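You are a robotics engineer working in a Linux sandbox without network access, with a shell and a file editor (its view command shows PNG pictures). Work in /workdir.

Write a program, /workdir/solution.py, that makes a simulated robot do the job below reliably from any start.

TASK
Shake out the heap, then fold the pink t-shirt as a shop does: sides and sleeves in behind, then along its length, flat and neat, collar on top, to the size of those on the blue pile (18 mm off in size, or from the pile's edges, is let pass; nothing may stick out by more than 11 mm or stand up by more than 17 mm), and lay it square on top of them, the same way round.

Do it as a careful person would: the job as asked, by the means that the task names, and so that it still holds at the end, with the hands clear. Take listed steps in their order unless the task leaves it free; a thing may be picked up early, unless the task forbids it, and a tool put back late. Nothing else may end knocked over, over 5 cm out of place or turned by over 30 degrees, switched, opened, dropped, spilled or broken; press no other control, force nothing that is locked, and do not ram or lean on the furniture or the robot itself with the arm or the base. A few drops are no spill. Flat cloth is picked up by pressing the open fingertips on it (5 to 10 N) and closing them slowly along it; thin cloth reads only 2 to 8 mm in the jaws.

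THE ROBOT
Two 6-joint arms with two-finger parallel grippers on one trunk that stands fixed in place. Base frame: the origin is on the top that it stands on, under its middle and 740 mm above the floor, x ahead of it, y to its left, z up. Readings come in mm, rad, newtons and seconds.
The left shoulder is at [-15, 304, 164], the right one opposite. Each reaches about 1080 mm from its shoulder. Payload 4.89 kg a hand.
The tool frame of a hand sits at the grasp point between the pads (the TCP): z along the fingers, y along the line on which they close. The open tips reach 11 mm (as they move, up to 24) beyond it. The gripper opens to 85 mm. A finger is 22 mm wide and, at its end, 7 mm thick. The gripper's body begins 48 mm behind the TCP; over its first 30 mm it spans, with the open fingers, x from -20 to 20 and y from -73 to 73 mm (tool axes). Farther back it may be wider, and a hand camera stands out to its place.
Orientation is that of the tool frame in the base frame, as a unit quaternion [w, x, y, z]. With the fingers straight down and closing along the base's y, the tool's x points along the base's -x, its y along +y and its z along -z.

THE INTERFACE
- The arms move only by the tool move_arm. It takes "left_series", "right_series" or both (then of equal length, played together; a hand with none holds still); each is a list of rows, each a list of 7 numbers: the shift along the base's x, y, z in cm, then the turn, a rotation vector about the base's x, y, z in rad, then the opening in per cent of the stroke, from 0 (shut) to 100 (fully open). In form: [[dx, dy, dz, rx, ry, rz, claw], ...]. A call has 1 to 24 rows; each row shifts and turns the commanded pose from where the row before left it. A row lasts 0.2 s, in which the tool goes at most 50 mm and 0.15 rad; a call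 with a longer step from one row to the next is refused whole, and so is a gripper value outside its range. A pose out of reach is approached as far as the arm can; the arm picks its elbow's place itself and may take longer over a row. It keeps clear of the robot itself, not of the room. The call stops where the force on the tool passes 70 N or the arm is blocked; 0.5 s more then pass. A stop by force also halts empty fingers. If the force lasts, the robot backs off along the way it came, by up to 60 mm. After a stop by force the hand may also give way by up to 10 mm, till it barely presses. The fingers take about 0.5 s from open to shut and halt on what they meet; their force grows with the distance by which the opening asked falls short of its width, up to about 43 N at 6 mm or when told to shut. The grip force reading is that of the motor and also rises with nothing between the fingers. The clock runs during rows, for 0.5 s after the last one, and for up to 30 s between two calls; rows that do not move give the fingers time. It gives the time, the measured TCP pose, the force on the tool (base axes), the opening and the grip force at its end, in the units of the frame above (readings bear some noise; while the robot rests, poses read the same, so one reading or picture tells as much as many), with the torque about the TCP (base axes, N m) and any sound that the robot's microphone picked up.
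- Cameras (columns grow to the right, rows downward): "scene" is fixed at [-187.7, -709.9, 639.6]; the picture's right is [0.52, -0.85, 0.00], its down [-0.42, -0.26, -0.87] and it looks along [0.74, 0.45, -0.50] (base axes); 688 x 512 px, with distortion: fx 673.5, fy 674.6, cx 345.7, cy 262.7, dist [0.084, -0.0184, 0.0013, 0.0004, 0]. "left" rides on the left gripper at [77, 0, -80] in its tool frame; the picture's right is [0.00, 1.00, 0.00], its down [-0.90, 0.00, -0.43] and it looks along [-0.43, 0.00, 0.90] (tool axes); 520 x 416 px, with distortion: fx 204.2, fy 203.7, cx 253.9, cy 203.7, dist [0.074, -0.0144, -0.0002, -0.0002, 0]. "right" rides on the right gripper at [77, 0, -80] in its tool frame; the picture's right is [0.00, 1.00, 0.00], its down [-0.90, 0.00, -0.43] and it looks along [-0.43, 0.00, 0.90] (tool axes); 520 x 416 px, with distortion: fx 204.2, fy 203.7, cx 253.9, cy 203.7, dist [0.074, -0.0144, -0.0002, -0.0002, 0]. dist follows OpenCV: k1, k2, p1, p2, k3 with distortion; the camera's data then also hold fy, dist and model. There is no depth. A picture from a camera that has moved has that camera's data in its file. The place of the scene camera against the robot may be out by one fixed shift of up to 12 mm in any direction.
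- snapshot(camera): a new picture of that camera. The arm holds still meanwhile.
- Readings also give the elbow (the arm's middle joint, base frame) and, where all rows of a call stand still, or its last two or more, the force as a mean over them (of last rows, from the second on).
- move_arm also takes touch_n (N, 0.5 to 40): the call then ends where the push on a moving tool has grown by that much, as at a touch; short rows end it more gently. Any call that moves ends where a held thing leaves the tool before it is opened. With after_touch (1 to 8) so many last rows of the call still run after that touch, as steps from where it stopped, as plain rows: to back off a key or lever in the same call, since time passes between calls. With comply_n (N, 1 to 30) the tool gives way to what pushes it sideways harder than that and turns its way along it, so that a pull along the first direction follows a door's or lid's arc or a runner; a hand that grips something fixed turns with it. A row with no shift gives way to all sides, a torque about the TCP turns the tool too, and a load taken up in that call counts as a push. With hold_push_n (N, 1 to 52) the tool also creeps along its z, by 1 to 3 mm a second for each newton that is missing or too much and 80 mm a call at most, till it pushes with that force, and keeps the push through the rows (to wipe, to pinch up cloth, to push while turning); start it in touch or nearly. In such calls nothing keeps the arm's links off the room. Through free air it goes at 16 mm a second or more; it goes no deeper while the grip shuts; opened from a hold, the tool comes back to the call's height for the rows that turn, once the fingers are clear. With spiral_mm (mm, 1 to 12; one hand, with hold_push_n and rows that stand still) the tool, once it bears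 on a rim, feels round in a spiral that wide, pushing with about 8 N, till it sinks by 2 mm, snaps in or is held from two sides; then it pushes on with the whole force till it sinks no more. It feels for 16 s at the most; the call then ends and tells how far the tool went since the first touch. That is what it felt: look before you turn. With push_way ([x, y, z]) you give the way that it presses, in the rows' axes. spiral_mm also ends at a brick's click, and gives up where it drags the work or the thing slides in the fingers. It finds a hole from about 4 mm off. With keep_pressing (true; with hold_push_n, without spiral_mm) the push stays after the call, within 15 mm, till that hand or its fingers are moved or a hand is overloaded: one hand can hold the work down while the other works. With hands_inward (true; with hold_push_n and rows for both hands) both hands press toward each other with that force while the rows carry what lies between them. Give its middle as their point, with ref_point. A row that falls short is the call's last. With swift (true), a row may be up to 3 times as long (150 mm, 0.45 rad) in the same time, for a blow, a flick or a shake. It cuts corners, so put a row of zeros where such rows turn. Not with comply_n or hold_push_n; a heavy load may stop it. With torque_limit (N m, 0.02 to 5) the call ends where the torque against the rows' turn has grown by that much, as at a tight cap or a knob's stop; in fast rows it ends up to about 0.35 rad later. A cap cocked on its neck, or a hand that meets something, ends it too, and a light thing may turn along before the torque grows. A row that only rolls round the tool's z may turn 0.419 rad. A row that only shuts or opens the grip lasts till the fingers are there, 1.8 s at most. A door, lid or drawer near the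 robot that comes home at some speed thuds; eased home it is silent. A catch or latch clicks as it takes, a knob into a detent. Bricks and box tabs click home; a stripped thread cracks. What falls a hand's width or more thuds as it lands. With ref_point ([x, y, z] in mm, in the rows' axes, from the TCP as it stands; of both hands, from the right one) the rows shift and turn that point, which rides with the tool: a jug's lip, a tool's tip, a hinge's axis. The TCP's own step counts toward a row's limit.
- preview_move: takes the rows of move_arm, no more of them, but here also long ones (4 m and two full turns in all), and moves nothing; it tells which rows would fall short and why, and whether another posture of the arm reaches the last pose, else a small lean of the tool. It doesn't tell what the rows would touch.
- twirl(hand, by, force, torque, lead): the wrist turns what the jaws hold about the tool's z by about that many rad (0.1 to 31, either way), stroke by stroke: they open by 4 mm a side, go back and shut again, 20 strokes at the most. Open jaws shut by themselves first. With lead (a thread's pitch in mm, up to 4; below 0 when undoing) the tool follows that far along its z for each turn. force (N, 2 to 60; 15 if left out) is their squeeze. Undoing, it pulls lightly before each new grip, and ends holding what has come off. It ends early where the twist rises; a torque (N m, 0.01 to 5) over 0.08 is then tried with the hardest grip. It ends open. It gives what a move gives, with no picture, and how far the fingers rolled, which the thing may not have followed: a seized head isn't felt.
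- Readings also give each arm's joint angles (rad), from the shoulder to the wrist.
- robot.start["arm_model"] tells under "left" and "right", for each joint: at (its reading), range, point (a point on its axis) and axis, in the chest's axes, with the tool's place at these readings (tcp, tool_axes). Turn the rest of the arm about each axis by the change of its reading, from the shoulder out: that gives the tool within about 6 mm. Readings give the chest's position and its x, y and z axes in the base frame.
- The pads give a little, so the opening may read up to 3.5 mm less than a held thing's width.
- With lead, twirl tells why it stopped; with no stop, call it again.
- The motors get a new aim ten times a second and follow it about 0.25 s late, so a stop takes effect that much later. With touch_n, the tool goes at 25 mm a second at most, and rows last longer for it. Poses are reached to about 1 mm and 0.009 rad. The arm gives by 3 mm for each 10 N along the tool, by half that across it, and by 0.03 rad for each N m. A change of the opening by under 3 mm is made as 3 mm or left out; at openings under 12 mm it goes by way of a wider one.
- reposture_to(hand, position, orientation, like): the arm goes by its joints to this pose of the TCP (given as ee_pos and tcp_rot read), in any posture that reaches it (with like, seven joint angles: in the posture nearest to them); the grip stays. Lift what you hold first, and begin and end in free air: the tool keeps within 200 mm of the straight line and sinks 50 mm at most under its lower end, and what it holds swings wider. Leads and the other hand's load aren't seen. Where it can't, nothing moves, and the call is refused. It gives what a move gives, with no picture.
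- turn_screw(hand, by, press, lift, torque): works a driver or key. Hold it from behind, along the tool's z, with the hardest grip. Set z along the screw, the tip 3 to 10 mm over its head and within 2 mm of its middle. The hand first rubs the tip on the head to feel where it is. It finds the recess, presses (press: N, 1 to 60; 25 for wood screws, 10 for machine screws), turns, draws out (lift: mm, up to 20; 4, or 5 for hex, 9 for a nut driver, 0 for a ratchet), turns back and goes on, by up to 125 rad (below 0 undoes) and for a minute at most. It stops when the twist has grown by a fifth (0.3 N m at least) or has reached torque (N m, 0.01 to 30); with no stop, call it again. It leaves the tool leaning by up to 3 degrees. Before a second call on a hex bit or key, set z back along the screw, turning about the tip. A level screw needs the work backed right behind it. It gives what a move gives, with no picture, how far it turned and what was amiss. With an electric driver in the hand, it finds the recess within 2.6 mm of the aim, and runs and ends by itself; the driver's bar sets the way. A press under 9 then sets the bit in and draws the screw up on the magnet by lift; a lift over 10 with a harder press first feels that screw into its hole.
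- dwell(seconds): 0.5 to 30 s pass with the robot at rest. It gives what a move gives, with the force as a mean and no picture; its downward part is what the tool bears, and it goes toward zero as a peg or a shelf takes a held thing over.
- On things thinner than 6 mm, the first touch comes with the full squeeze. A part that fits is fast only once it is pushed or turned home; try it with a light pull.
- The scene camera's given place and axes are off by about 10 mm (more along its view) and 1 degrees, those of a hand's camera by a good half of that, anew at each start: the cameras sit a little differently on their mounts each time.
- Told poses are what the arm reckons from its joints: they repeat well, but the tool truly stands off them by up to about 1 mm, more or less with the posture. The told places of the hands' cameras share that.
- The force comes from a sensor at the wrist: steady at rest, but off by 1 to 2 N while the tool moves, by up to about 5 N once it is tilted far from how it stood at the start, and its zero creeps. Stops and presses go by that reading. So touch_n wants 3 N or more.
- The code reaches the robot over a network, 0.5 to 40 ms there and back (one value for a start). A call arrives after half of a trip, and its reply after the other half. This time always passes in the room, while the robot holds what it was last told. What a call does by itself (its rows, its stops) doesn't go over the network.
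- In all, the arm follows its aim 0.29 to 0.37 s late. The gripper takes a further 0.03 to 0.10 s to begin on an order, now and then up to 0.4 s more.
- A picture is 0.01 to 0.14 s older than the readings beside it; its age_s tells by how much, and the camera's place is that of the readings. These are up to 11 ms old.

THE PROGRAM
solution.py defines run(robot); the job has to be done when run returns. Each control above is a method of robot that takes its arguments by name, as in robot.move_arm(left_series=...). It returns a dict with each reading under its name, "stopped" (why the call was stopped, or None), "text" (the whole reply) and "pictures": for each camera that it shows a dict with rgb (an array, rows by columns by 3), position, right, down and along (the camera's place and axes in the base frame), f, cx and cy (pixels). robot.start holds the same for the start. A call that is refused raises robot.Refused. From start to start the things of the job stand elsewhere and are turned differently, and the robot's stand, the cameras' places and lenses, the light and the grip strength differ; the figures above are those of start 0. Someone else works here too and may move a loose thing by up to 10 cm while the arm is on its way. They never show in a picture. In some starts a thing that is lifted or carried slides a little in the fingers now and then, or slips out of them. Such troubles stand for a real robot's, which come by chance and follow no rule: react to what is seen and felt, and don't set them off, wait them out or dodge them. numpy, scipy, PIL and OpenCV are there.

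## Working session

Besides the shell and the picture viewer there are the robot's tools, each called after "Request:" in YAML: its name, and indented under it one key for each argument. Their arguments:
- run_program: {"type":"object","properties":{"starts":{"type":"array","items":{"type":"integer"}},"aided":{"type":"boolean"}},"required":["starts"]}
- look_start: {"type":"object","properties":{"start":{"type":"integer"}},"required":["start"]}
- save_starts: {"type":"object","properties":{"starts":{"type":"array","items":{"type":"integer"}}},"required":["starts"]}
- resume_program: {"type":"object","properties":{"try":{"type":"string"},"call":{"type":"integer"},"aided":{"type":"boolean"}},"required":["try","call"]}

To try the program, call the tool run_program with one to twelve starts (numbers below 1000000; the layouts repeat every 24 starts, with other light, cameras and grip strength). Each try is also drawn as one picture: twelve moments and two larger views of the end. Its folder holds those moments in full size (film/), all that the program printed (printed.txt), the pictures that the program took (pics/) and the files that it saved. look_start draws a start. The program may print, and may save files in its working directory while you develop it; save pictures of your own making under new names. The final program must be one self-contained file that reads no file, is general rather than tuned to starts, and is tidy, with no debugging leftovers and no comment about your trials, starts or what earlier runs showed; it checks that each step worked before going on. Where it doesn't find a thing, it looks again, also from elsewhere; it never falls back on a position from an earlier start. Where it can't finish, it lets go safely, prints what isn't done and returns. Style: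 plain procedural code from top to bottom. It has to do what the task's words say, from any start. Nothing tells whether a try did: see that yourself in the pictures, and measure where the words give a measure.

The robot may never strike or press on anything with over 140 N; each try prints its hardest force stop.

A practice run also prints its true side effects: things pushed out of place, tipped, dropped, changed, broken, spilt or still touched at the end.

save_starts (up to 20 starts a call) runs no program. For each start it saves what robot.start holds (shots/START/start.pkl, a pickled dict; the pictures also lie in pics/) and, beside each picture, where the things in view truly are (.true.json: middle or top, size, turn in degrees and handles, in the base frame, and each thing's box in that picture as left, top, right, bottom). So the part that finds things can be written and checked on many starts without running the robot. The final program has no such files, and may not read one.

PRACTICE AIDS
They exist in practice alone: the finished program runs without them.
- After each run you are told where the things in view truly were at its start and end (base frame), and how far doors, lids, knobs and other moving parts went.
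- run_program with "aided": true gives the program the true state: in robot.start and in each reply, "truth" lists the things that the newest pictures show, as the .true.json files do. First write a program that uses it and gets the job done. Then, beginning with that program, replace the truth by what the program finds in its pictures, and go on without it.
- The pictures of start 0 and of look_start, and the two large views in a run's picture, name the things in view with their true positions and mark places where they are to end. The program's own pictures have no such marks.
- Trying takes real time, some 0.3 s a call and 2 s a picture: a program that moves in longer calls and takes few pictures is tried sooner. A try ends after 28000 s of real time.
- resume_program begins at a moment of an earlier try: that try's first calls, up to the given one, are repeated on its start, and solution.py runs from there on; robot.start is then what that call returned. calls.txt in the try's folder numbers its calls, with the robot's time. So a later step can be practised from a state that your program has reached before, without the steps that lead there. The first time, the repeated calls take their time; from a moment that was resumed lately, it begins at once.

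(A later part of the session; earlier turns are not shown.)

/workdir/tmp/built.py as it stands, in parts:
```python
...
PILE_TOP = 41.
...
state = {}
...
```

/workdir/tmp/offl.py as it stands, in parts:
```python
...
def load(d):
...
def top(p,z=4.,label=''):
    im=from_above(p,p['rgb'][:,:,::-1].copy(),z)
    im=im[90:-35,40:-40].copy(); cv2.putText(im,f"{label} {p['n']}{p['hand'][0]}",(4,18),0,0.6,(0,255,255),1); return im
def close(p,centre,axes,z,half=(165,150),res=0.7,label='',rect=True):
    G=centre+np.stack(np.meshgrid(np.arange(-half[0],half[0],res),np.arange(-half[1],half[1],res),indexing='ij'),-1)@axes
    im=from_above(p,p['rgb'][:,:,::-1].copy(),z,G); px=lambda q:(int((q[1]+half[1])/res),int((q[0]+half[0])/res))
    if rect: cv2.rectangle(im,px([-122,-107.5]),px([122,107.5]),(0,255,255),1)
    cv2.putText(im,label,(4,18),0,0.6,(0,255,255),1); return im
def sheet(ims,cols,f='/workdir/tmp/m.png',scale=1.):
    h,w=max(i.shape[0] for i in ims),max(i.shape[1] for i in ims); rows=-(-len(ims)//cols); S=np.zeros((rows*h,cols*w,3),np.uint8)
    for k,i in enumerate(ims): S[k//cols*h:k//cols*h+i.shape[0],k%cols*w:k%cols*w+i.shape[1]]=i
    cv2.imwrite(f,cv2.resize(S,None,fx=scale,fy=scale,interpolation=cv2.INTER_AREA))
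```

```bash
cd /workdir; cat core.py
```

```text
"""Shakes out the pink t-shirt, folds it as a shop does and lays it square on the blue pile.

Lengths are in mm and angles in rad. Pictures are redrawn from above on GRID, in the base frame.
On the shirt, s runs from the hem to the collar and t across it; "near" is the robot's side, "far" the wall's.
"""
import re

import cv2
import numpy as np
from scipy.optimize import least_squares
from scipy.spatial.transform import Rotation as Rot

HANDS = ("left", "right")
SIDE = {"left": 1, "right": -1}
OTHER = {"left": "right", "right": "left"}
BASE = {"left": np.array([60., 420.]), "right": np.array([60., -420.])}
QUARTER = np.pi / 2
CELL = 2.
ORIGIN = np.array([-140., -660.])
GRID = np.stack(np.meshgrid(np.arange(ORIGIN[0], 760, CELL), np.arange(ORIGIN[1], 680, CELL), indexing="ij"), -1)
# Half the outline of a spread shirt, from the middle of its hem, and of a folded one, about its middle.
HALF_SHIRT = np.array([[0, 0], [0, 174], [285, 174], [272, 212], [356, 266], [428, 149], [470, 56], [452, 0]], float)
PILE_HALF = np.array([[-117, 0], [-113, 94], [-40, 104], [77, 106], [92, 100], [115, 92], [117, 0]], float)
PILE_SIZE = np.array([244., 215.])
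PILE_TOP = 41.
FOLD = 103.  # from the shirt's middle line to each side's fold
PATIENCE = 750.  # no new attempt begins after so many seconds

state = {}


def note(*args):
    pass


def show(*args, **options):
    pass


def snap(name):
    pass


def say(*args):
    print(round(state["reply"]["time"]), *args)


# Moving the hands

def unit(v):
    return np.asarray(v, float) / max(np.linalg.norm(v), 1e-9)


def down(yaw=0., pitch=0.):
    return Rot.from_euler("ZY", [yaw, pitch]) * Rot.from_rotvec([0, np.pi, 0])


def lean(rot, toward):
    """Tips the tool so that its fingers point toward [x, y], by that vector's length in rad."""
    return Rot.from_rotvec([toward[1], -toward[0], 0]) * rot


def inward(hand, pitch=0.):
    """The tool pointing down, with its camera on the outer side."""
    return down(-SIDE[hand] * QUARTER, pitch)


def measured(hand):
    w, x, y, z = state["reply"][hand + "_tcp_rot"]
    return np.array(state["reply"][hand + "_ee_pos"], float), Rot.from_quat([x, y, z, w])


def place(hand):
    return state["aim"][hand][0].copy()


def to(point=None, rot=None, gap=None, rows=1):
    """A waypoint: the TCP, the orientation, the opening and the least number of rows; None keeps what was."""
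    return point, rot, gap, rows


def tip(gap):
    """How far the fingertips reach beyond the TCP at this opening."""
    return np.sqrt(57.15 ** 2 - (gap / 2 - 6) ** 2) - 33.65


def wrist(point, rot):
    return point - rot.apply([0, 0, 242])


def into_wall(hand, point, rot, gap):
    """How far the hand and the forearm's end, taken as a few balls with a margin, would reach into the wall."""
    balls = [([0, side * (gap / 2 + 3), tip(gap) - 12], 13) for side in (1, -1)]
    balls += [([0, side * (44 + gap / 8), -62], 22) for side in (1, -1)]
    balls += [([80, 0, -88], 27), ([-55, 0, -150], 25), ([0, 0, -242], 62)]
    dx, dy = wrist(point, rot)[:2] - BASE[hand]
    swing = np.arctan2(SIDE[hand] * dy, dx) + np.arcsin(134 / max(np.hypot(dx, dy), 134))
    forearm = BASE[hand][0] + dx - 127 * np.sin(swing) - 100 * np.cos(swing) + 70
    return max(forearm, *(point[0] + rot.apply(centre)[0] + radius for centre, radius in balls)) + 6 - state["wall"]


def eased(hand, point, rot, gap):
    """Leans the tool about its fingertips as far as the wall and the arm's own base call for."""
    for _ in range(18):
        tcp = point - rot.apply([0, 0, tip(gap)])
        reach = wrist(tcp, rot)[:2] - BASE[hand]
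        if into_wall(hand, tcp, rot, gap) > 0:
            rot = lean(rot, [0.04, 0])
        elif np.linalg.norm(reach) < 272:
            rot = lean(rot, -0.04 * unit(reach))
    return rot


def parted(left, right):
    """The left tool's pose, leant about its fingertips as far as it takes to keep the two wrists apart."""
    point, rot = left
    away = wrist(*left) - wrist(*right)
    short = max(135 - np.linalg.norm(away[:2]), 0) * np.clip(3 - abs(away[2]) / 70, 0, 1)
    leant = lean(rot, -short / 255 * unit(away[:2]))
    return point + rot.apply([0, 0, tip(0)]) - leant.apply([0, 0, tip(0)]), leant


def tips(hand, xy, z, rot, gap=None, rows=1):
    """A waypoint that is given by the place of the shut fingertips."""
    point = np.array([*xy, z])
    rot = eased(hand, point, rot, gap or 0.)
    return to(point - rot.apply([0, 0, tip(0)]), rot, gap, rows)


def plan(ways, step):
    """Cuts the waypoints of each hand into equally many poses, one for each row."""
    ways = {hand: way if isinstance(way, list) else [way] for hand, way in ways.items()}
    poses = {hand: [(*state["aim"][hand], state["gap"][hand])] for hand in ways}
    for k in range(max(map(len, ways.values()))):
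        legs, count = {}, 1
        for hand, way in ways.items():
            p0, r0, g0 = poses[hand][-1]
            p, r, g, rows = way[k] if k < len(way) else to()
            shift = np.zeros(3) if p is None else np.array(p, float) - p0
            twist = (r0 * inward(hand).inv()).as_rotvec()
            turn = np.zeros(3) if r is None else (r * inward(hand).inv()).as_rotvec() - twist
            legs[hand] = p0, twist, shift, turn, g0 if g is None else g
            count = max(count, rows, np.linalg.norm(shift) / step, np.linalg.norm(turn) / (0.0029 * max(step, 48)))
        count = int(np.ceil(count))
        for hand, (p0, twist, shift, turn, gap) in legs.items():
            poses[hand] += [(p0 + shift * i / count, Rot.from_rotvec(twist + turn * i / count) * inward(hand), gap)
                            for i in range(1, count + 1)]
    if len(poses) == 2:
        poses["left"] = [(*parted(left[:2], right[:2]), left[2]) for left, right in zip(poses["left"], poses["right"])]
    return {hand: [(p - [max(into_wall(hand, p, r, gap), 0), 0, 0], r, gap) for p, r, gap in path[1:]]
            for hand, path in poses.items()}


def rows_for(hand, path):
    rows, (p0, r0) = [], state["aim"][hand]
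    for p, r, gap in path:
        if np.linalg.norm(p - p0) < 0.05:
            p = p + [0, 0, 0.1]
        rows.append([*((p - p0) / 10).tolist(), *(r * r0.inv()).as_rotvec().tolist(), float(np.clip(gap / 0.85, 0, 100))])
        p0, r0 = p, r
    return rows, (p0, r0)


def take_stock():
    state["reply"] = state["robot"].dwell(seconds=0.5)
    state["aim"] = {hand: measured(hand) for hand in HANDS}


def send(paths, touch):
    """Plays the paths in one call; gives the number of rows done and what went amiss, if anything."""
    series, ends = {}, {}
    for hand, path in paths.items():
        series[hand + "_series"], ends[hand] = rows_for(hand, path)
    rows = np.array(list(series.values()))
    swift = np.linalg.norm(rows[..., :3], axis=2).max() > 4.95 or np.linalg.norm(rows[..., 3:6], axis=2).max() > 0.148
    try:
        reply = state["reply"] = state["robot"].move_arm(**series, swift=bool(swift), **({"touch_n": touch} if touch else {}))
    except state["robot"].Refused:
        take_stock()
        away = sum(np.linalg.norm([pose[0] for pose in path] - place(hand), axis=1) for hand, path in paths.items())
        return np.argmin(away) + 1, "broken off"
    note(reply)
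    if not reply["stopped"] and "out of reach" not in reply["text"]:
        state["aim"].update(ends)
        return rows.shape[1], None
    state["aim"] = {hand: measured(hand) for hand in HANDS}
    row = re.search(r"stopped in row (\d+)", reply["text"])
    amiss = " ".join(line for line in reply["text"].splitlines() if "stopped in" in line or "out of reach" in line)
    return min(int(row.group(1)), rows.shape[1]) if row else rows.shape[1], amiss or str(reply["stopped"])


def move(step=45., touch=None, **ways):
    """Takes the hands through their waypoints in short calls, going on after a harmless stop; gives whether they got there."""
    paths, stops = plan(ways, step), 0
    while any(paths.values()):
        done, amiss = send({hand: path[:12] for hand, path in paths.items()}, touch)
        state["gap"].update({hand: path[done - 1][2] for hand, path in paths.items()})
        rest = {hand: path[done:] for hand, path in paths.items()}
        if amiss is None:
            paths = rest
            continue
        if touch:
            break
        stops += 1
        if stops < 4 and any(words in amiss for words in ("left the tool", "broken off", "near the other arm")):
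            step = min(step / 2, 20) if "near the other arm" in amiss else step
            rest = {hand: path[done - 1:] for hand, path in paths.items()}
        elif stops > 3 or "stopped" in amiss or "other arm" in amiss or not any(rest.values()):
            print("A move fell short:", amiss)
            return False
        paths = plan({hand: [to(*pose) for pose in path] for hand, path in rest.items()}, step * 1.05)
    return True


def in_reach(**ways):
    series = {hand + "_series": rows_for(hand, path[:24])[0] for hand, path in plan(ways, 150.).items()}
    return "every row is in reach" in state["robot"].preview_move(**series)["text"]


def pinch(spots, gap=50., base=0., push=7., drift=None):
    """Presses the open fingertips on the cloth; gives the waypoints that shut them along it, or None."""
    rots = {hand: eased(hand, np.array([*xy, base]), rot, gap) for hand, (xy, rot) in spots.items()}
    if len(spots) == 2:
        rots["left"] = parted(*((np.array([*spots[hand][0], base]) - rots[hand].apply([0, 0, tip(gap)]), rots[hand])
                                for hand in HANDS))[1]

    def tcp(hand, z, width):
        slant, across = rots[hand].apply([[0, 0, 1], [0, 1, 0]])
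        rise = 11 * abs(rots[hand].apply([1, 0, 0])[2]) + (width / 2 + 4) * abs(across[2])
        xy = spots[hand][0] + (0 if drift is None else drift * (gap - width) / 2)
        return np.array([*xy, z + rise]) - slant * tip(width)

    if not move(90, **{hand: [to(tcp(hand, base + 70, gap), rots[hand], gap), to(tcp(hand, base + 26, gap))]
                       for hand in spots}):
        return None
    zero = {hand: state["reply"][hand + "_contact_force"][2] for hand in spots}
    if not move(**{hand: to(tcp(hand, base + 1, gap), rows=2) for hand in spots}):
        return None
    ways, gaps = {}, gap * np.array([1, 0.75, 0.5, 0.25, 0, 0, 0])
    for hand in spots:
        felt = state["reply"][hand + "_contact_force"][2] - zero[hand]
        z = base + 1 + (np.clip((felt - push) / 3.3, -4.5, 12) if felt > 1.2 or base else 0)
        ways[hand] = [to(tcp(hand, z, gaps[i + 1]) + [0, 0, 0.6 * (i % 2)], gap=gaps[i]) for i in range(6)]
    return ways


def holds(*hands):
    return all(state["reply"][hand + "_width"] > 0.8 for hand in hands)


# Seeing

def look(hand):
    pic = state["robot"].snapshot(camera=hand)["pictures"][hand]
    pic["hand"] = hand
    return pic


def camera(pic, mount=None):
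    """The place and axes of the picture's camera, put right by the calibration."""
    mount = state["mount"][pic["hand"]] if mount is None else mount
    axes = np.array([pic["right"], pic["down"], pic["along"]])
    return pic["position"] + mount[:3] @ axes, Rot.from_rotvec(mount[3:]).as_matrix() @ axes


def from_above(pic, image, z=0., grid=GRID):
    """Redraws the image as it lies on the plane at height z."""
    origin, axes = camera(pic)
    q = (np.dstack([grid, np.full(grid.shape[:2], z)]) - origin) @ axes.T
    x, y = (q[..., i] / np.maximum(q[..., 2], 1e-3) for i in (0, 1))
    k1, k2, p1, p2, k3 = pic["dist"]
    r2 = np.minimum(x * x + y * y, 3.5)
    bend = 1 + k1 * r2 + k2 * r2 ** 2 + k3 * r2 ** 3
    u = pic["f"] * (x * bend + 2 * p1 * x * y + p2 * (r2 + 2 * x * x)) + pic["cx"]
    v = pic["fy"] * (y * bend + p1 * (r2 + 2 * y * y) + 2 * p2 * x * y) + pic["cy"]
    return cv2.remap(image, np.float32(u), np.float32(v), cv2.INTER_LINEAR)


def colours(pic):
    r, g, b = cv2.split(cv2.GaussianBlur(np.float32(pic["rgb"]), (0, 0), 0.7))
    total = r + g + b + 30
    return {"pink": (r + b - 2 * g) / total, "blue": (b - r) / total, "warm": (r - g) / total}


def table_detail(pic):
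    hue = colours(pic)
    bare = np.float32((hue["pink"] < 0.1) & (hue["blue"] < 0.05))
    bare[int(pic["cy"]) + 25:] = 0
    grey = np.log(from_above(pic, np.float32(pic["rgb"]).sum(2)) + 30)
    usable = cv2.erode(np.uint8(from_above(pic, bare) > 0.99), np.ones((49, 49), np.uint8)) > 0
    return cv2.GaussianBlur(grey, (0, 0), 1.2) - cv2.GaussianBlur(grey, (0, 0), 5), usable


def same_spots(first, second, half=20, search=16):
    """Pairs of places at which two pictures show the same grain of the table."""
    (a, usable_a), (b, usable_b), far, found = first, second, half + search, []
    for r in range(90, a.shape[0] - far, 24):
        for c in range(far, a.shape[1] - far, 24):
            if not (usable_a[r, c] and usable_b[r, c]):
                continue
            score = cv2.matchTemplate(b[r - far:r + far + 1, c - far:c + far + 1],
                                      a[r - half:r + half + 1, c - half:c + half + 1], cv2.TM_CCOEFF_NORMED)
            u, v = np.unravel_index(score.argmax(), score.shape)
            if score[u, v] < 0.7 or min(u, v) < 1 or max(u, v) >= 2 * search:
                continue
            s = score[u - 1:u + 2, v - 1:v + 2].astype(float)
            mixed = (s[2, 2] + s[0, 0] - s[0, 2] - s[2, 0]) / 4
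            curve = np.array([[s[2, 1] + s[0, 1] - 2 * s[1, 1], mixed], [mixed, s[1, 2] + s[1, 0] - 2 * s[1, 1]]])
            if np.linalg.eigvalsh(curve).max() < -0.01:
                shift = np.array([u, v]) - search - np.linalg.solve(curve, [s[2, 1] - s[0, 1], s[1, 2] - s[1, 0]]) / 2
                found.append([[*GRID[r, c], 0], [*(GRID[r, c] + shift * CELL), 0]])
    return np.reshape(found, (-1, 2, 3))


def calibrate(pics):
    """Finds how the hands' cameras sit on their mounts, by making the table's grain agree between pictures."""
    details, pairs = [table_detail(pic) for pic in pics], []
    for i in range(len(pics)):
        for j in range(i):
            spots = same_spots(details[i], details[j])
            pairs.append([(pic, (spots[:, k] - camera(pic)[0]) @ camera(pic)[1].T)
                          for k, pic in enumerate((pics[i], pics[j]))])

    def mounts(x):
        return dict(zip(HANDS, x.reshape(2, 6) * [5, 5, 5, 0.01, 0.01, 0.01]))

    def errors(x):
        out = [0.7 * x]
        for pair in pairs:
            hits = []
            for pic, rays in pair:
                origin, axes = camera(pic, mounts(x)[pic["hand"]])
                rays = rays @ axes
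                hits.append(origin[:2] - rays[:, :2] * origin[2] / rays[:, 2:])
            out.append((hits[0] - hits[1]).ravel())
        return np.concatenate(out)

    rough = least_squares(errors, np.zeros(12), loss="soft_l1").x
    fit = least_squares(errors, rough, loss="cauchy")
    state["mount"] = mounts(fit.x)


def find_wall(pics):
    """The x at which the table ends at the wall."""
    steps = 0
    for pic in pics:
        hue = colours(pic)
        warm = cv2.GaussianBlur(from_above(pic, hue["warm"]), (0, 0), 1.5)
        seen = cv2.erode(np.uint8(from_above(pic, np.float32(hue["pink"] < 0.1)) > 0.99), np.ones((15, 15), np.uint8))
        steps = steps + np.clip(np.roll(warm, 3, 0) - np.roll(warm, -3, 0), -0.05, 0.05) * seen
    score = np.convolve(steps[:, np.abs(GRID[0, :, 1]) < 450].mean(1), np.ones(5), "same")
    xs = GRID[:, 0, 0]
    return xs[np.argmax(score * (xs > 420))]


def largest(mask):
    mask = cv2.morphologyEx(np.uint8(mask), cv2.MORPH_OPEN, np.ones((3, 3), np.uint8))
    count, labels, stats, _ = cv2.connectedComponentsWithStats(mask)
    return labels == 1 + np.argmax(stats[1:, cv2.CC_STAT_AREA]) if count > 1 else mask > 0


def area(mask):
    return mask.sum() * CELL ** 2


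def pink_mask(pic, z):
    return largest(from_above(pic, colours(pic)["pink"], z) > 0.15)


def blue_mask(pic):
    return largest(from_above(pic, colours(pic)["blue"], 28.) > 0.08)


def shirt_mask(pic, z=4.):
    mask = pink_mask(pic, z)
    if area(mask) < 8000:
        raise LookupError("the shirt is not in view")
    return mask


def outline(mask):
    contours, _ = cv2.findContours(np.uint8(mask), cv2.RETR_EXTERNAL, cv2.CHAIN_APPROX_NONE)
    return max(contours, key=len)[:, 0, ::-1] * CELL + ORIGIN


def sample(image, points):
    cells = np.float32((points - ORIGIN) / CELL).reshape(-1, points.shape[-2], 2)
    return cv2.remap(image, cells[..., 1], cells[..., 0], cv2.INTER_LINEAR).reshape(points.shape[:-1])


def depth_inside(mask):
    inside, outside = (cv2.distanceTransform(np.uint8(m), cv2.DIST_L2, 5) for m in (mask, ~mask))
    return CELL * np.where(mask, inside - 0.5, 0.5 - outside).astype(np.float32)


def rim(corners, spacing=12.):
    """Evenly spaced points along an outline, with their outward normals."""
    points, normals = [], []
    for a, b in zip(corners[:-1], corners[1:]):
        count = max(1, round(np.linalg.norm(b - a) / spacing))
        points += [a + (b - a) * (i + 0.5) / count for i in range(count)]
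        normals += [unit([a[1] - b[1], b[0] - a[0]])] * count
    return np.array(points), np.array(normals)


def axes_at(angle, side):
    c, s = np.cos(angle), np.sin(angle)
    return np.array([[c, s], [-s * side, c * side]])


def box(mask, toward):
    """The middle, the axes (the first one nearest to toward, the second to its right) and the size of the cloth."""
    points = outline(mask)
    angle = np.radians(cv2.minAreaRect(np.float32(points))[2])
    axes = max((axes_at(angle + k * QUARTER, -1) for k in range(4)), key=lambda a: a[0] @ toward)
    points = points @ axes.T
    return (points.max(0) + points.min(0)) / 2 @ axes, axes, np.ptp(points, axis=0) + CELL


def match(mask, corners, middle, frames, reach=(120, 80)):
    """Fits a part of an outline to the mask; gives its origin, its axes and the share of it that fits."""
    depth = depth_inside(mask)
    soft = np.clip(depth / 10, -1, 1)
    points, normals = rim(np.asarray(corners, float))
    shifts = np.stack(np.meshgrid(*(np.arange(-r, r + 1, 8.) for r in reach)), -1).reshape(-1, 1, 2)
    centre, best = GRID[mask].mean(0), (-np.inf,)
    for angle, side in frames:
        axes = axes_at(angle, side)
        origins = centre - middle @ axes + shifts
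        score = (sample(soft, origins + (points - 8 * normals) @ axes)
                 - sample(soft, origins + (points + 8 * normals) @ axes)).mean(1)
        if score.max() > best[0]:
            best = score.max(), side, np.array([*origins[score.argmax(), 0], angle * 300])

    def misses(x):
        return sample(depth, x[:2] + points @ axes_at(x[2] / 300, best[1])).astype(float)

    fit = least_squares(misses, best[2], lambda x: np.transpose([(misses(x + d) - misses(x - d)) / 2 for d in np.eye(3)]),
                        loss="cauchy", f_scale=4)
    return fit.x[:2], axes_at(fit.x[2] / 300, best[1]), np.mean(np.abs(fit.fun) < 8)


def ring_darkness(pic, centre, axes, z, arc=(-1.2, 1.2)):
    """How much darker than the cloth round it the front neckband is, looked for near this centre."""
    grey = np.log(np.float32(pic["rgb"]).sum(2) + 10)
    turns = np.linspace(*arc, 25)
    ways = np.column_stack([-np.cos(turns), np.sin(turns)])
    best = -1.
    for s in range(-12, 13, 3):
        for t in range(-12, 13, 3):
            rings = centre + ([s, t] + np.array([44., 56, 58, 60, 71])[:, None, None] * ways) @ axes
            shade = from_above(pic, grey, z, rings)
            best = max(best, np.median(np.minimum(shade[0], shade[4]) - shade[1:4].mean(0)))
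    return best


def find_pile(pic):
    """The pile's middle and axes, the first one toward its collars, or None."""
    mask = blue_mask(pic)
    if area(mask) < 25000:
        return None
    shape = np.vstack([PILE_HALF, PILE_HALF[-2::-1] * [1, -1]])
    fits = [match(mask, shape, np.zeros(2), [(quarter * QUARTER + a, 1) for a in np.arange(-0.8, 0.81, 0.08)], (32, 32))
            for quarter in range(4)]
    rings = [ring_darkness(pic, centre + 100 * axes[0], axes, 38.) for centre, axes, share in fits]
    centre, axes, share = fits[np.argmax(rings)]
    return (centre, axes @ axes_at(0.023, 1)) if share > 0.5 else None


def fit_far_half(mask):
    """Fits the half of the shirt that lies toward the wall."""
    frames = [(-side * QUARTER + a, side) for side in (1, -1) for a in np.arange(-0.6, 0.71, 0.05)]
    return match(mask, np.vstack([[0, 50], HALF_SHIRT[1:-1]]), np.array([240., 0]), frames)
```

```bash
cd /workdir; sed -n 322,347p job.py; cat tmp/offl.py; for s in 52 64 59 71 66 60 49; do echo == $s; cat runs/056_start$s/printed.txt | cut -c1-200; done; nproc
```

```text
def fold_first_side():
    """Turns the shirt over by a fold line till it lies flat, back up, with its near side folded in.

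    Gives its mask and the fold's frame; else a corner of the hem to start again from, if one is known."""
    for cycle in range(7):
        mask = shirt_mask(overview())
        origin, axes, share = fit_far_half(mask)
        show("flat", None, [], [origin + HALF_SHIRT @ axes])
        say("fit", round(share, 2), "collar side", round(axes[0, 1], 2))
        if axes[0, 1] < 0 and share > 0.48:
            return None, grip_near(mask & (off_pile(GRID) > 0), origin + np.array([20, 150]) @ axes)
        if share < 0.62:
            break
        base, frame, lines = origin, axes, (FOLD - 10, FOLD - 8)
        if cycle:
            start, along, bow = near_fold(mask, origin, axes)
            corner, sleeve, collar = landmarks(mask, start, along)
            say("  bow", round(bow), "corner", corner, "sleeve", sleeve, "collar", collar)
            if abs(collar[0] - corner[0] - 480) < 30 and sleeve[1] - collar[1] > 225:
                neat = bow < 9 and 254 < corner[1] < 283 and 84 < collar[1] < 108
                if neat and not front_up(start + collar @ along, along):
                    return (mask, start, along), None
                base, frame, lines = start, along, (collar[1] + FOLD, corner[1] + FOLD - 174)
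        ends = [ends_at(mask, base, frame, t) for t in lines]
        spots = base + np.array([[ends[0][1] - 18, lines[0]], [ends[1][0] + 15, lines[1]]]) @ frame
import sys,glob,json,os,pickle,re,cv2,numpy as np
sys.path.insert(0,'/workdir')
import core
from job import *
np.set_printoptions(precision=1,suppress=True,linewidth=200)
def load(d):
    pics=[]
    for f in sorted(glob.glob(d+'/pics/*.png')):
        n,h=os.path.basename(f)[:-4].split('_')
        if int(n)==0: continue
        p=json.load(open(f[:-4]+'.json')); p['position']=np.array(p['position']); p['rgb']=cv2.imread(f)[:,:,::-1].copy(); p['hand']=h; p['n']=int(n); pics.append(p)
    c=d+'/cal.pkl'
    if os.path.exists(c): state.update(pickle.load(open(c,'rb')))
    else:
        state.update(wall=np.inf,mount={h:np.zeros(6) for h in HANDS}); calibrate(pics[:8]); state['wall']=find_wall(pics[:8])
        any(locate_pile(pics[k]) for k in (4,2,6,0,1)); pickle.dump({k:state[k] for k in('wall','mount','pile')},open(c,'wb'))
    return pics
def top(p,z=4.,label=''):
    im=from_above(p,p['rgb'][:,:,::-1].copy(),z)
    im=im[90:-35,40:-40].copy(); cv2.putText(im,f"{label} {p['n']}{p['hand'][0]}",(4,18),0,0.6,(0,255,255),1); return im
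def close(p,centre,axes,z,half=(165,150),res=0.7,label='',rect=True):
    G=centre+np.stack(np.meshgrid(np.arange(-half[0],half[0],res),np.arange(-half[1],half[1],res),indexing='ij'),-1)@axes
    im=from_above(p,p['rgb'][:,:,::-1].copy(),z,G); px=lambda q:(int((q[1]+half[1])/res),int((q[0]+half[0])/res))
    if rect: cv2.rectangle(im,px([-122,-107.5]),px([122,107.5]),(0,255,255),1)
    cv2.putText(im,label,(4,18),0,0.6,(0,255,255),1); return im
def sheet(ims,cols,f='/workdir/tmp/m.png',scale=1.):
    h,w=max(i.shape[0] for i in ims),max(i.shape[1] for i in ims); rows=-(-len(ims)//cols); S=np.zeros((rows*h,cols*w,3),np.uint8)
    for k,i in enumerate(ims): S[k//cols*h:k//cols*h+i.shape[0],k%cols*w:k%cols*w+i.shape[1]]=i
    cv2.imwrite(f,cv2.resize(S,None,fx=scale,fy=scale,interpolation=cv2.INTER_AREA))
== 52
With both sides in, the shirt measures 499 by 200 mm.
Folded along its length, it measures 255 by 205 mm.
On the pile it measures 252 by 222 mm, is 17 mm off the edges and sticks out by 7 mm.
This attempt failed at laying the shirt square and neat on the pile.
This attempt failed at shaking out the shirt.
This attempt failed at shaking out the shirt.
This attempt failed at shaking out the shirt.
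This attempt failed at shaking out the shirt.
This attempt failed at shaking out the shirt.
This attempt failed at shaking out the shirt.
Not done: shaking out the shirt.
== 64
This attempt failed at shaking out the shirt.
This attempt failed at shaking out the shirt.
This attempt failed at shaking out the shirt.
This attempt failed at shaking out the shirt.
This attempt failed at shaking out the shirt.
This attempt failed at shaking out the shirt.
This attempt failed at shaking out the shirt.
This attempt failed at shaking out the shirt.
With both sides in, the shirt measures 496 by 191 mm.
A move fell short: right hand out of reach, approached as far as the arm can: row 3 (row 3: the arm would meet the robot's body; short by 12.0 mm and 0.0 rad)
A move fell short: right hand out of reach, approached as far as the arm can: row 4 (row 4: the arm would meet the robot's body; short by 13.0 mm and 0.0 rad)
Folded along its length, it measures 249 by 222 mm.
This attempt failed at folding the shirt along its length.
Not done: folding the shirt along its length.
== 59
With both sides in, the shirt measures 495 by 205 mm.
Folded along its length, it measures 249 by 212 mm.
On the pile it measures 249 by 235 mm, is 15 mm off the edges and sticks out by 8 mm.
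This attempt failed at laying the shirt square and neat on the pile.
This attempt failed at shaking out the shirt.
This attempt failed at shaking out the shirt.
This attempt failed at shaking out the shirt.
With both sides in, the shirt measures 498 by 205 mm.
Folded along its length, it measures 251 by 207 mm.
On the pile it measures 247 by 228 mm, is 12 mm off the edges and sticks out by 8 mm.
Done.
== 71
This attempt failed at shaking out the shirt.
This attempt failed at shaking out the shirt.
With both sides in, the shirt measures 499 by 203 mm.
A move fell short: right hand out of reach, approached as far as the arm can: row 5 (row 5: the arm would meet the robot's body; short by 23.0 mm and 0.0 rad)
A move fell short: right hand out of reach, approached as far as the arm can: row 4 (row 4: the arm would meet the robot's body; short by 6.0 mm and 0.0 rad)
Folded along its length, it measures 257 by 203 mm.
On the pile it measures 247 by 234 mm, is 12 mm off the edges and sticks out by 7 mm.
This attempt failed at laying the shirt square and neat on the pile.
This attempt failed at shaking out the shirt.
With both sides in, the shirt measures 492 by 200 mm.
A move fell short: right hand out of reach, approached as far as the arm can: row 5 (row 5: the arm would meet the robot's body; short by 27.0 mm and 0.0 rad)
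A move fell short: right hand out of reach, approached as far as the arm can: row 4 (row 4: the arm would meet the robot's body; short by 9.0 mm and 0.0 rad)
Folded along its length, it measures 251 by 203 mm.
A move fell short: left hand out of reach, approached as far as the arm can: row 2 (row 2: the arm would meet the other arm; short by 34.0 mm and 0.07 rad)
Folded along its length, it measures 251 by 203 mm.
A move fell short: left hand out of reach, approached as far as the arm can: row 2 (row 2: the arm would meet the other arm; short by 34.0 mm and 0.07 rad)
Folded along its length, it measures 251 by 203 mm.
A move fell short: left hand out of reach, approached as far as the arm can: row 2 (row 2: the arm would meet the other arm; short by 34.0 mm and 0.07 rad)
This attempt failed at picking up the folded shirt.
With both sides in, the shirt measures 498 by 200 mm.
Folded along its length, it measures 254 by 201 mm.
On the pile it measures 247 by 221 mm, is 10 mm off the edges and sticks out by 9 mm.
Done.
== 66
This attempt failed at shaking out the shirt.
This attempt failed at shaking out the shirt.
With both sides in, the shirt measures 487 by 200 mm.
Folded along its length, it measures 248 by 204 mm.
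On the pile it measures 251 by 212 mm, is 7 mm off the edges and sticks out by 4 mm.
Done.
== 60
This attempt failed at shaking out the shirt.
With both sides in, the shirt measures 495 by 209 mm.
Folded along its length, it measures 250 by 214 mm.
On the pile it measures 251 by 227 mm, is 14 mm off the edges and sticks out by 8 mm.
Done.
== 49
With both sides in, the shirt measures 494 by 207 mm.
Folded along its length, it measures 259 by 209 mm.
On the pile it measures 246 by 221 mm, is 4 mm off the edges and sticks out by 6 mm.
Done.
2
```

```bash
cd /workdir/tmp; cat > s1.py <<'E'
from offl import *
ims=[]
for s in (49,50,52,53,56,59,60,66,67,69,71):
    pics=load(f'/workdir/runs/056_start{s}')
    c,a=state['pile']
    ks=[len(pics)-1]
    if s in (52,59,71):
        # first results: right pics following left+right pair
        ks=[k for k in range(10,len(pics)) if pics[k]['hand']=='right' and pics[k]['position'][1]>c[1]-60 and abs(pics[k]['position'][2]-400)<3]
    for k in ks:
        ims.append(close(pics[k],c,a,PILE_TOP+15,label=f'{s} {pics[k]["n"]}'))
sheet(ims,5,scale=0.85)
E
time python3 s1.py
```

```text
real	0m13.785s
user	0m15.209s
sys	0m1.307s
```

View /workdir/tmp/m.png

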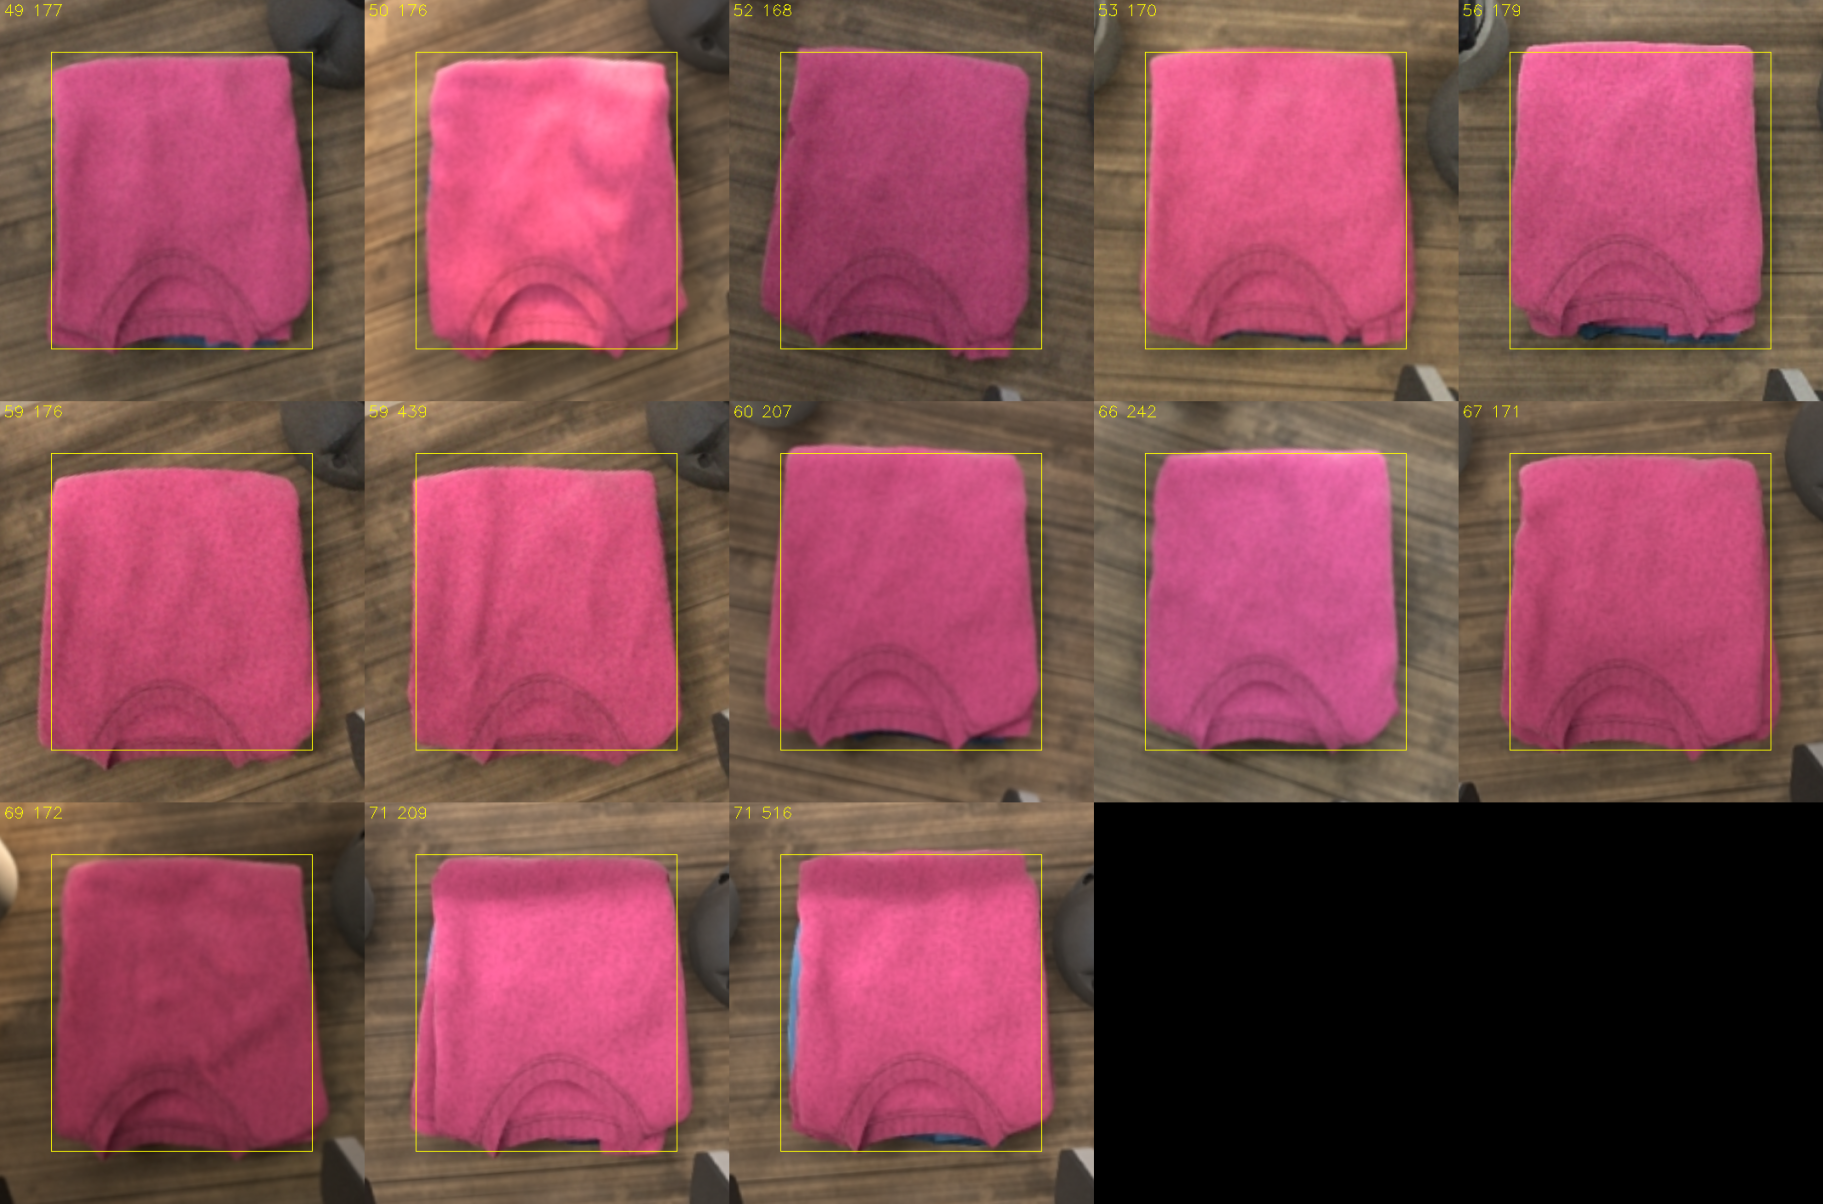

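```bash
cd /workdir; ls runs/056_start49 runs/056_start49/film; cd tmp; cat > s2.py <<'E'
from offl import *
s=int(sys.argv[1]); k0=int(sys.argv[2]); k1=int(sys.argv[3])
pics=load(f'/workdir/runs/056_start{s}')
print(len(pics), state['wall'], state['pile'])
sheet([top(p) for p in pics[k0:k1]],6,f=f'/workdir/tmp/m{s}.png',scale=0.55)
E
python3 s2.py 52 17 60; python3 s2.py 64 8 60
```

```text
runs/056_start49:
cal.pkl
calls.txt
film
film.png
pics
printed.txt
solution.py

runs/056_start49/film:
00_0s.png
01_14s.png
02_40s.png
03_61s.png
04_83s.png
05_97s.png
06_126s.png
07_140s.png
08_173s.png
09_194s.png
10_233s.png
11_255s.png
52 642.0 (array([211.5, 201.7]), array([[ 1. ,  0.2],
       [-0.2,  1. ]]))
53 542.0 (array([ 77.2, 205.6]), array([[ 1. ,  0.1],
       [-0.1,  1. ]]))
```

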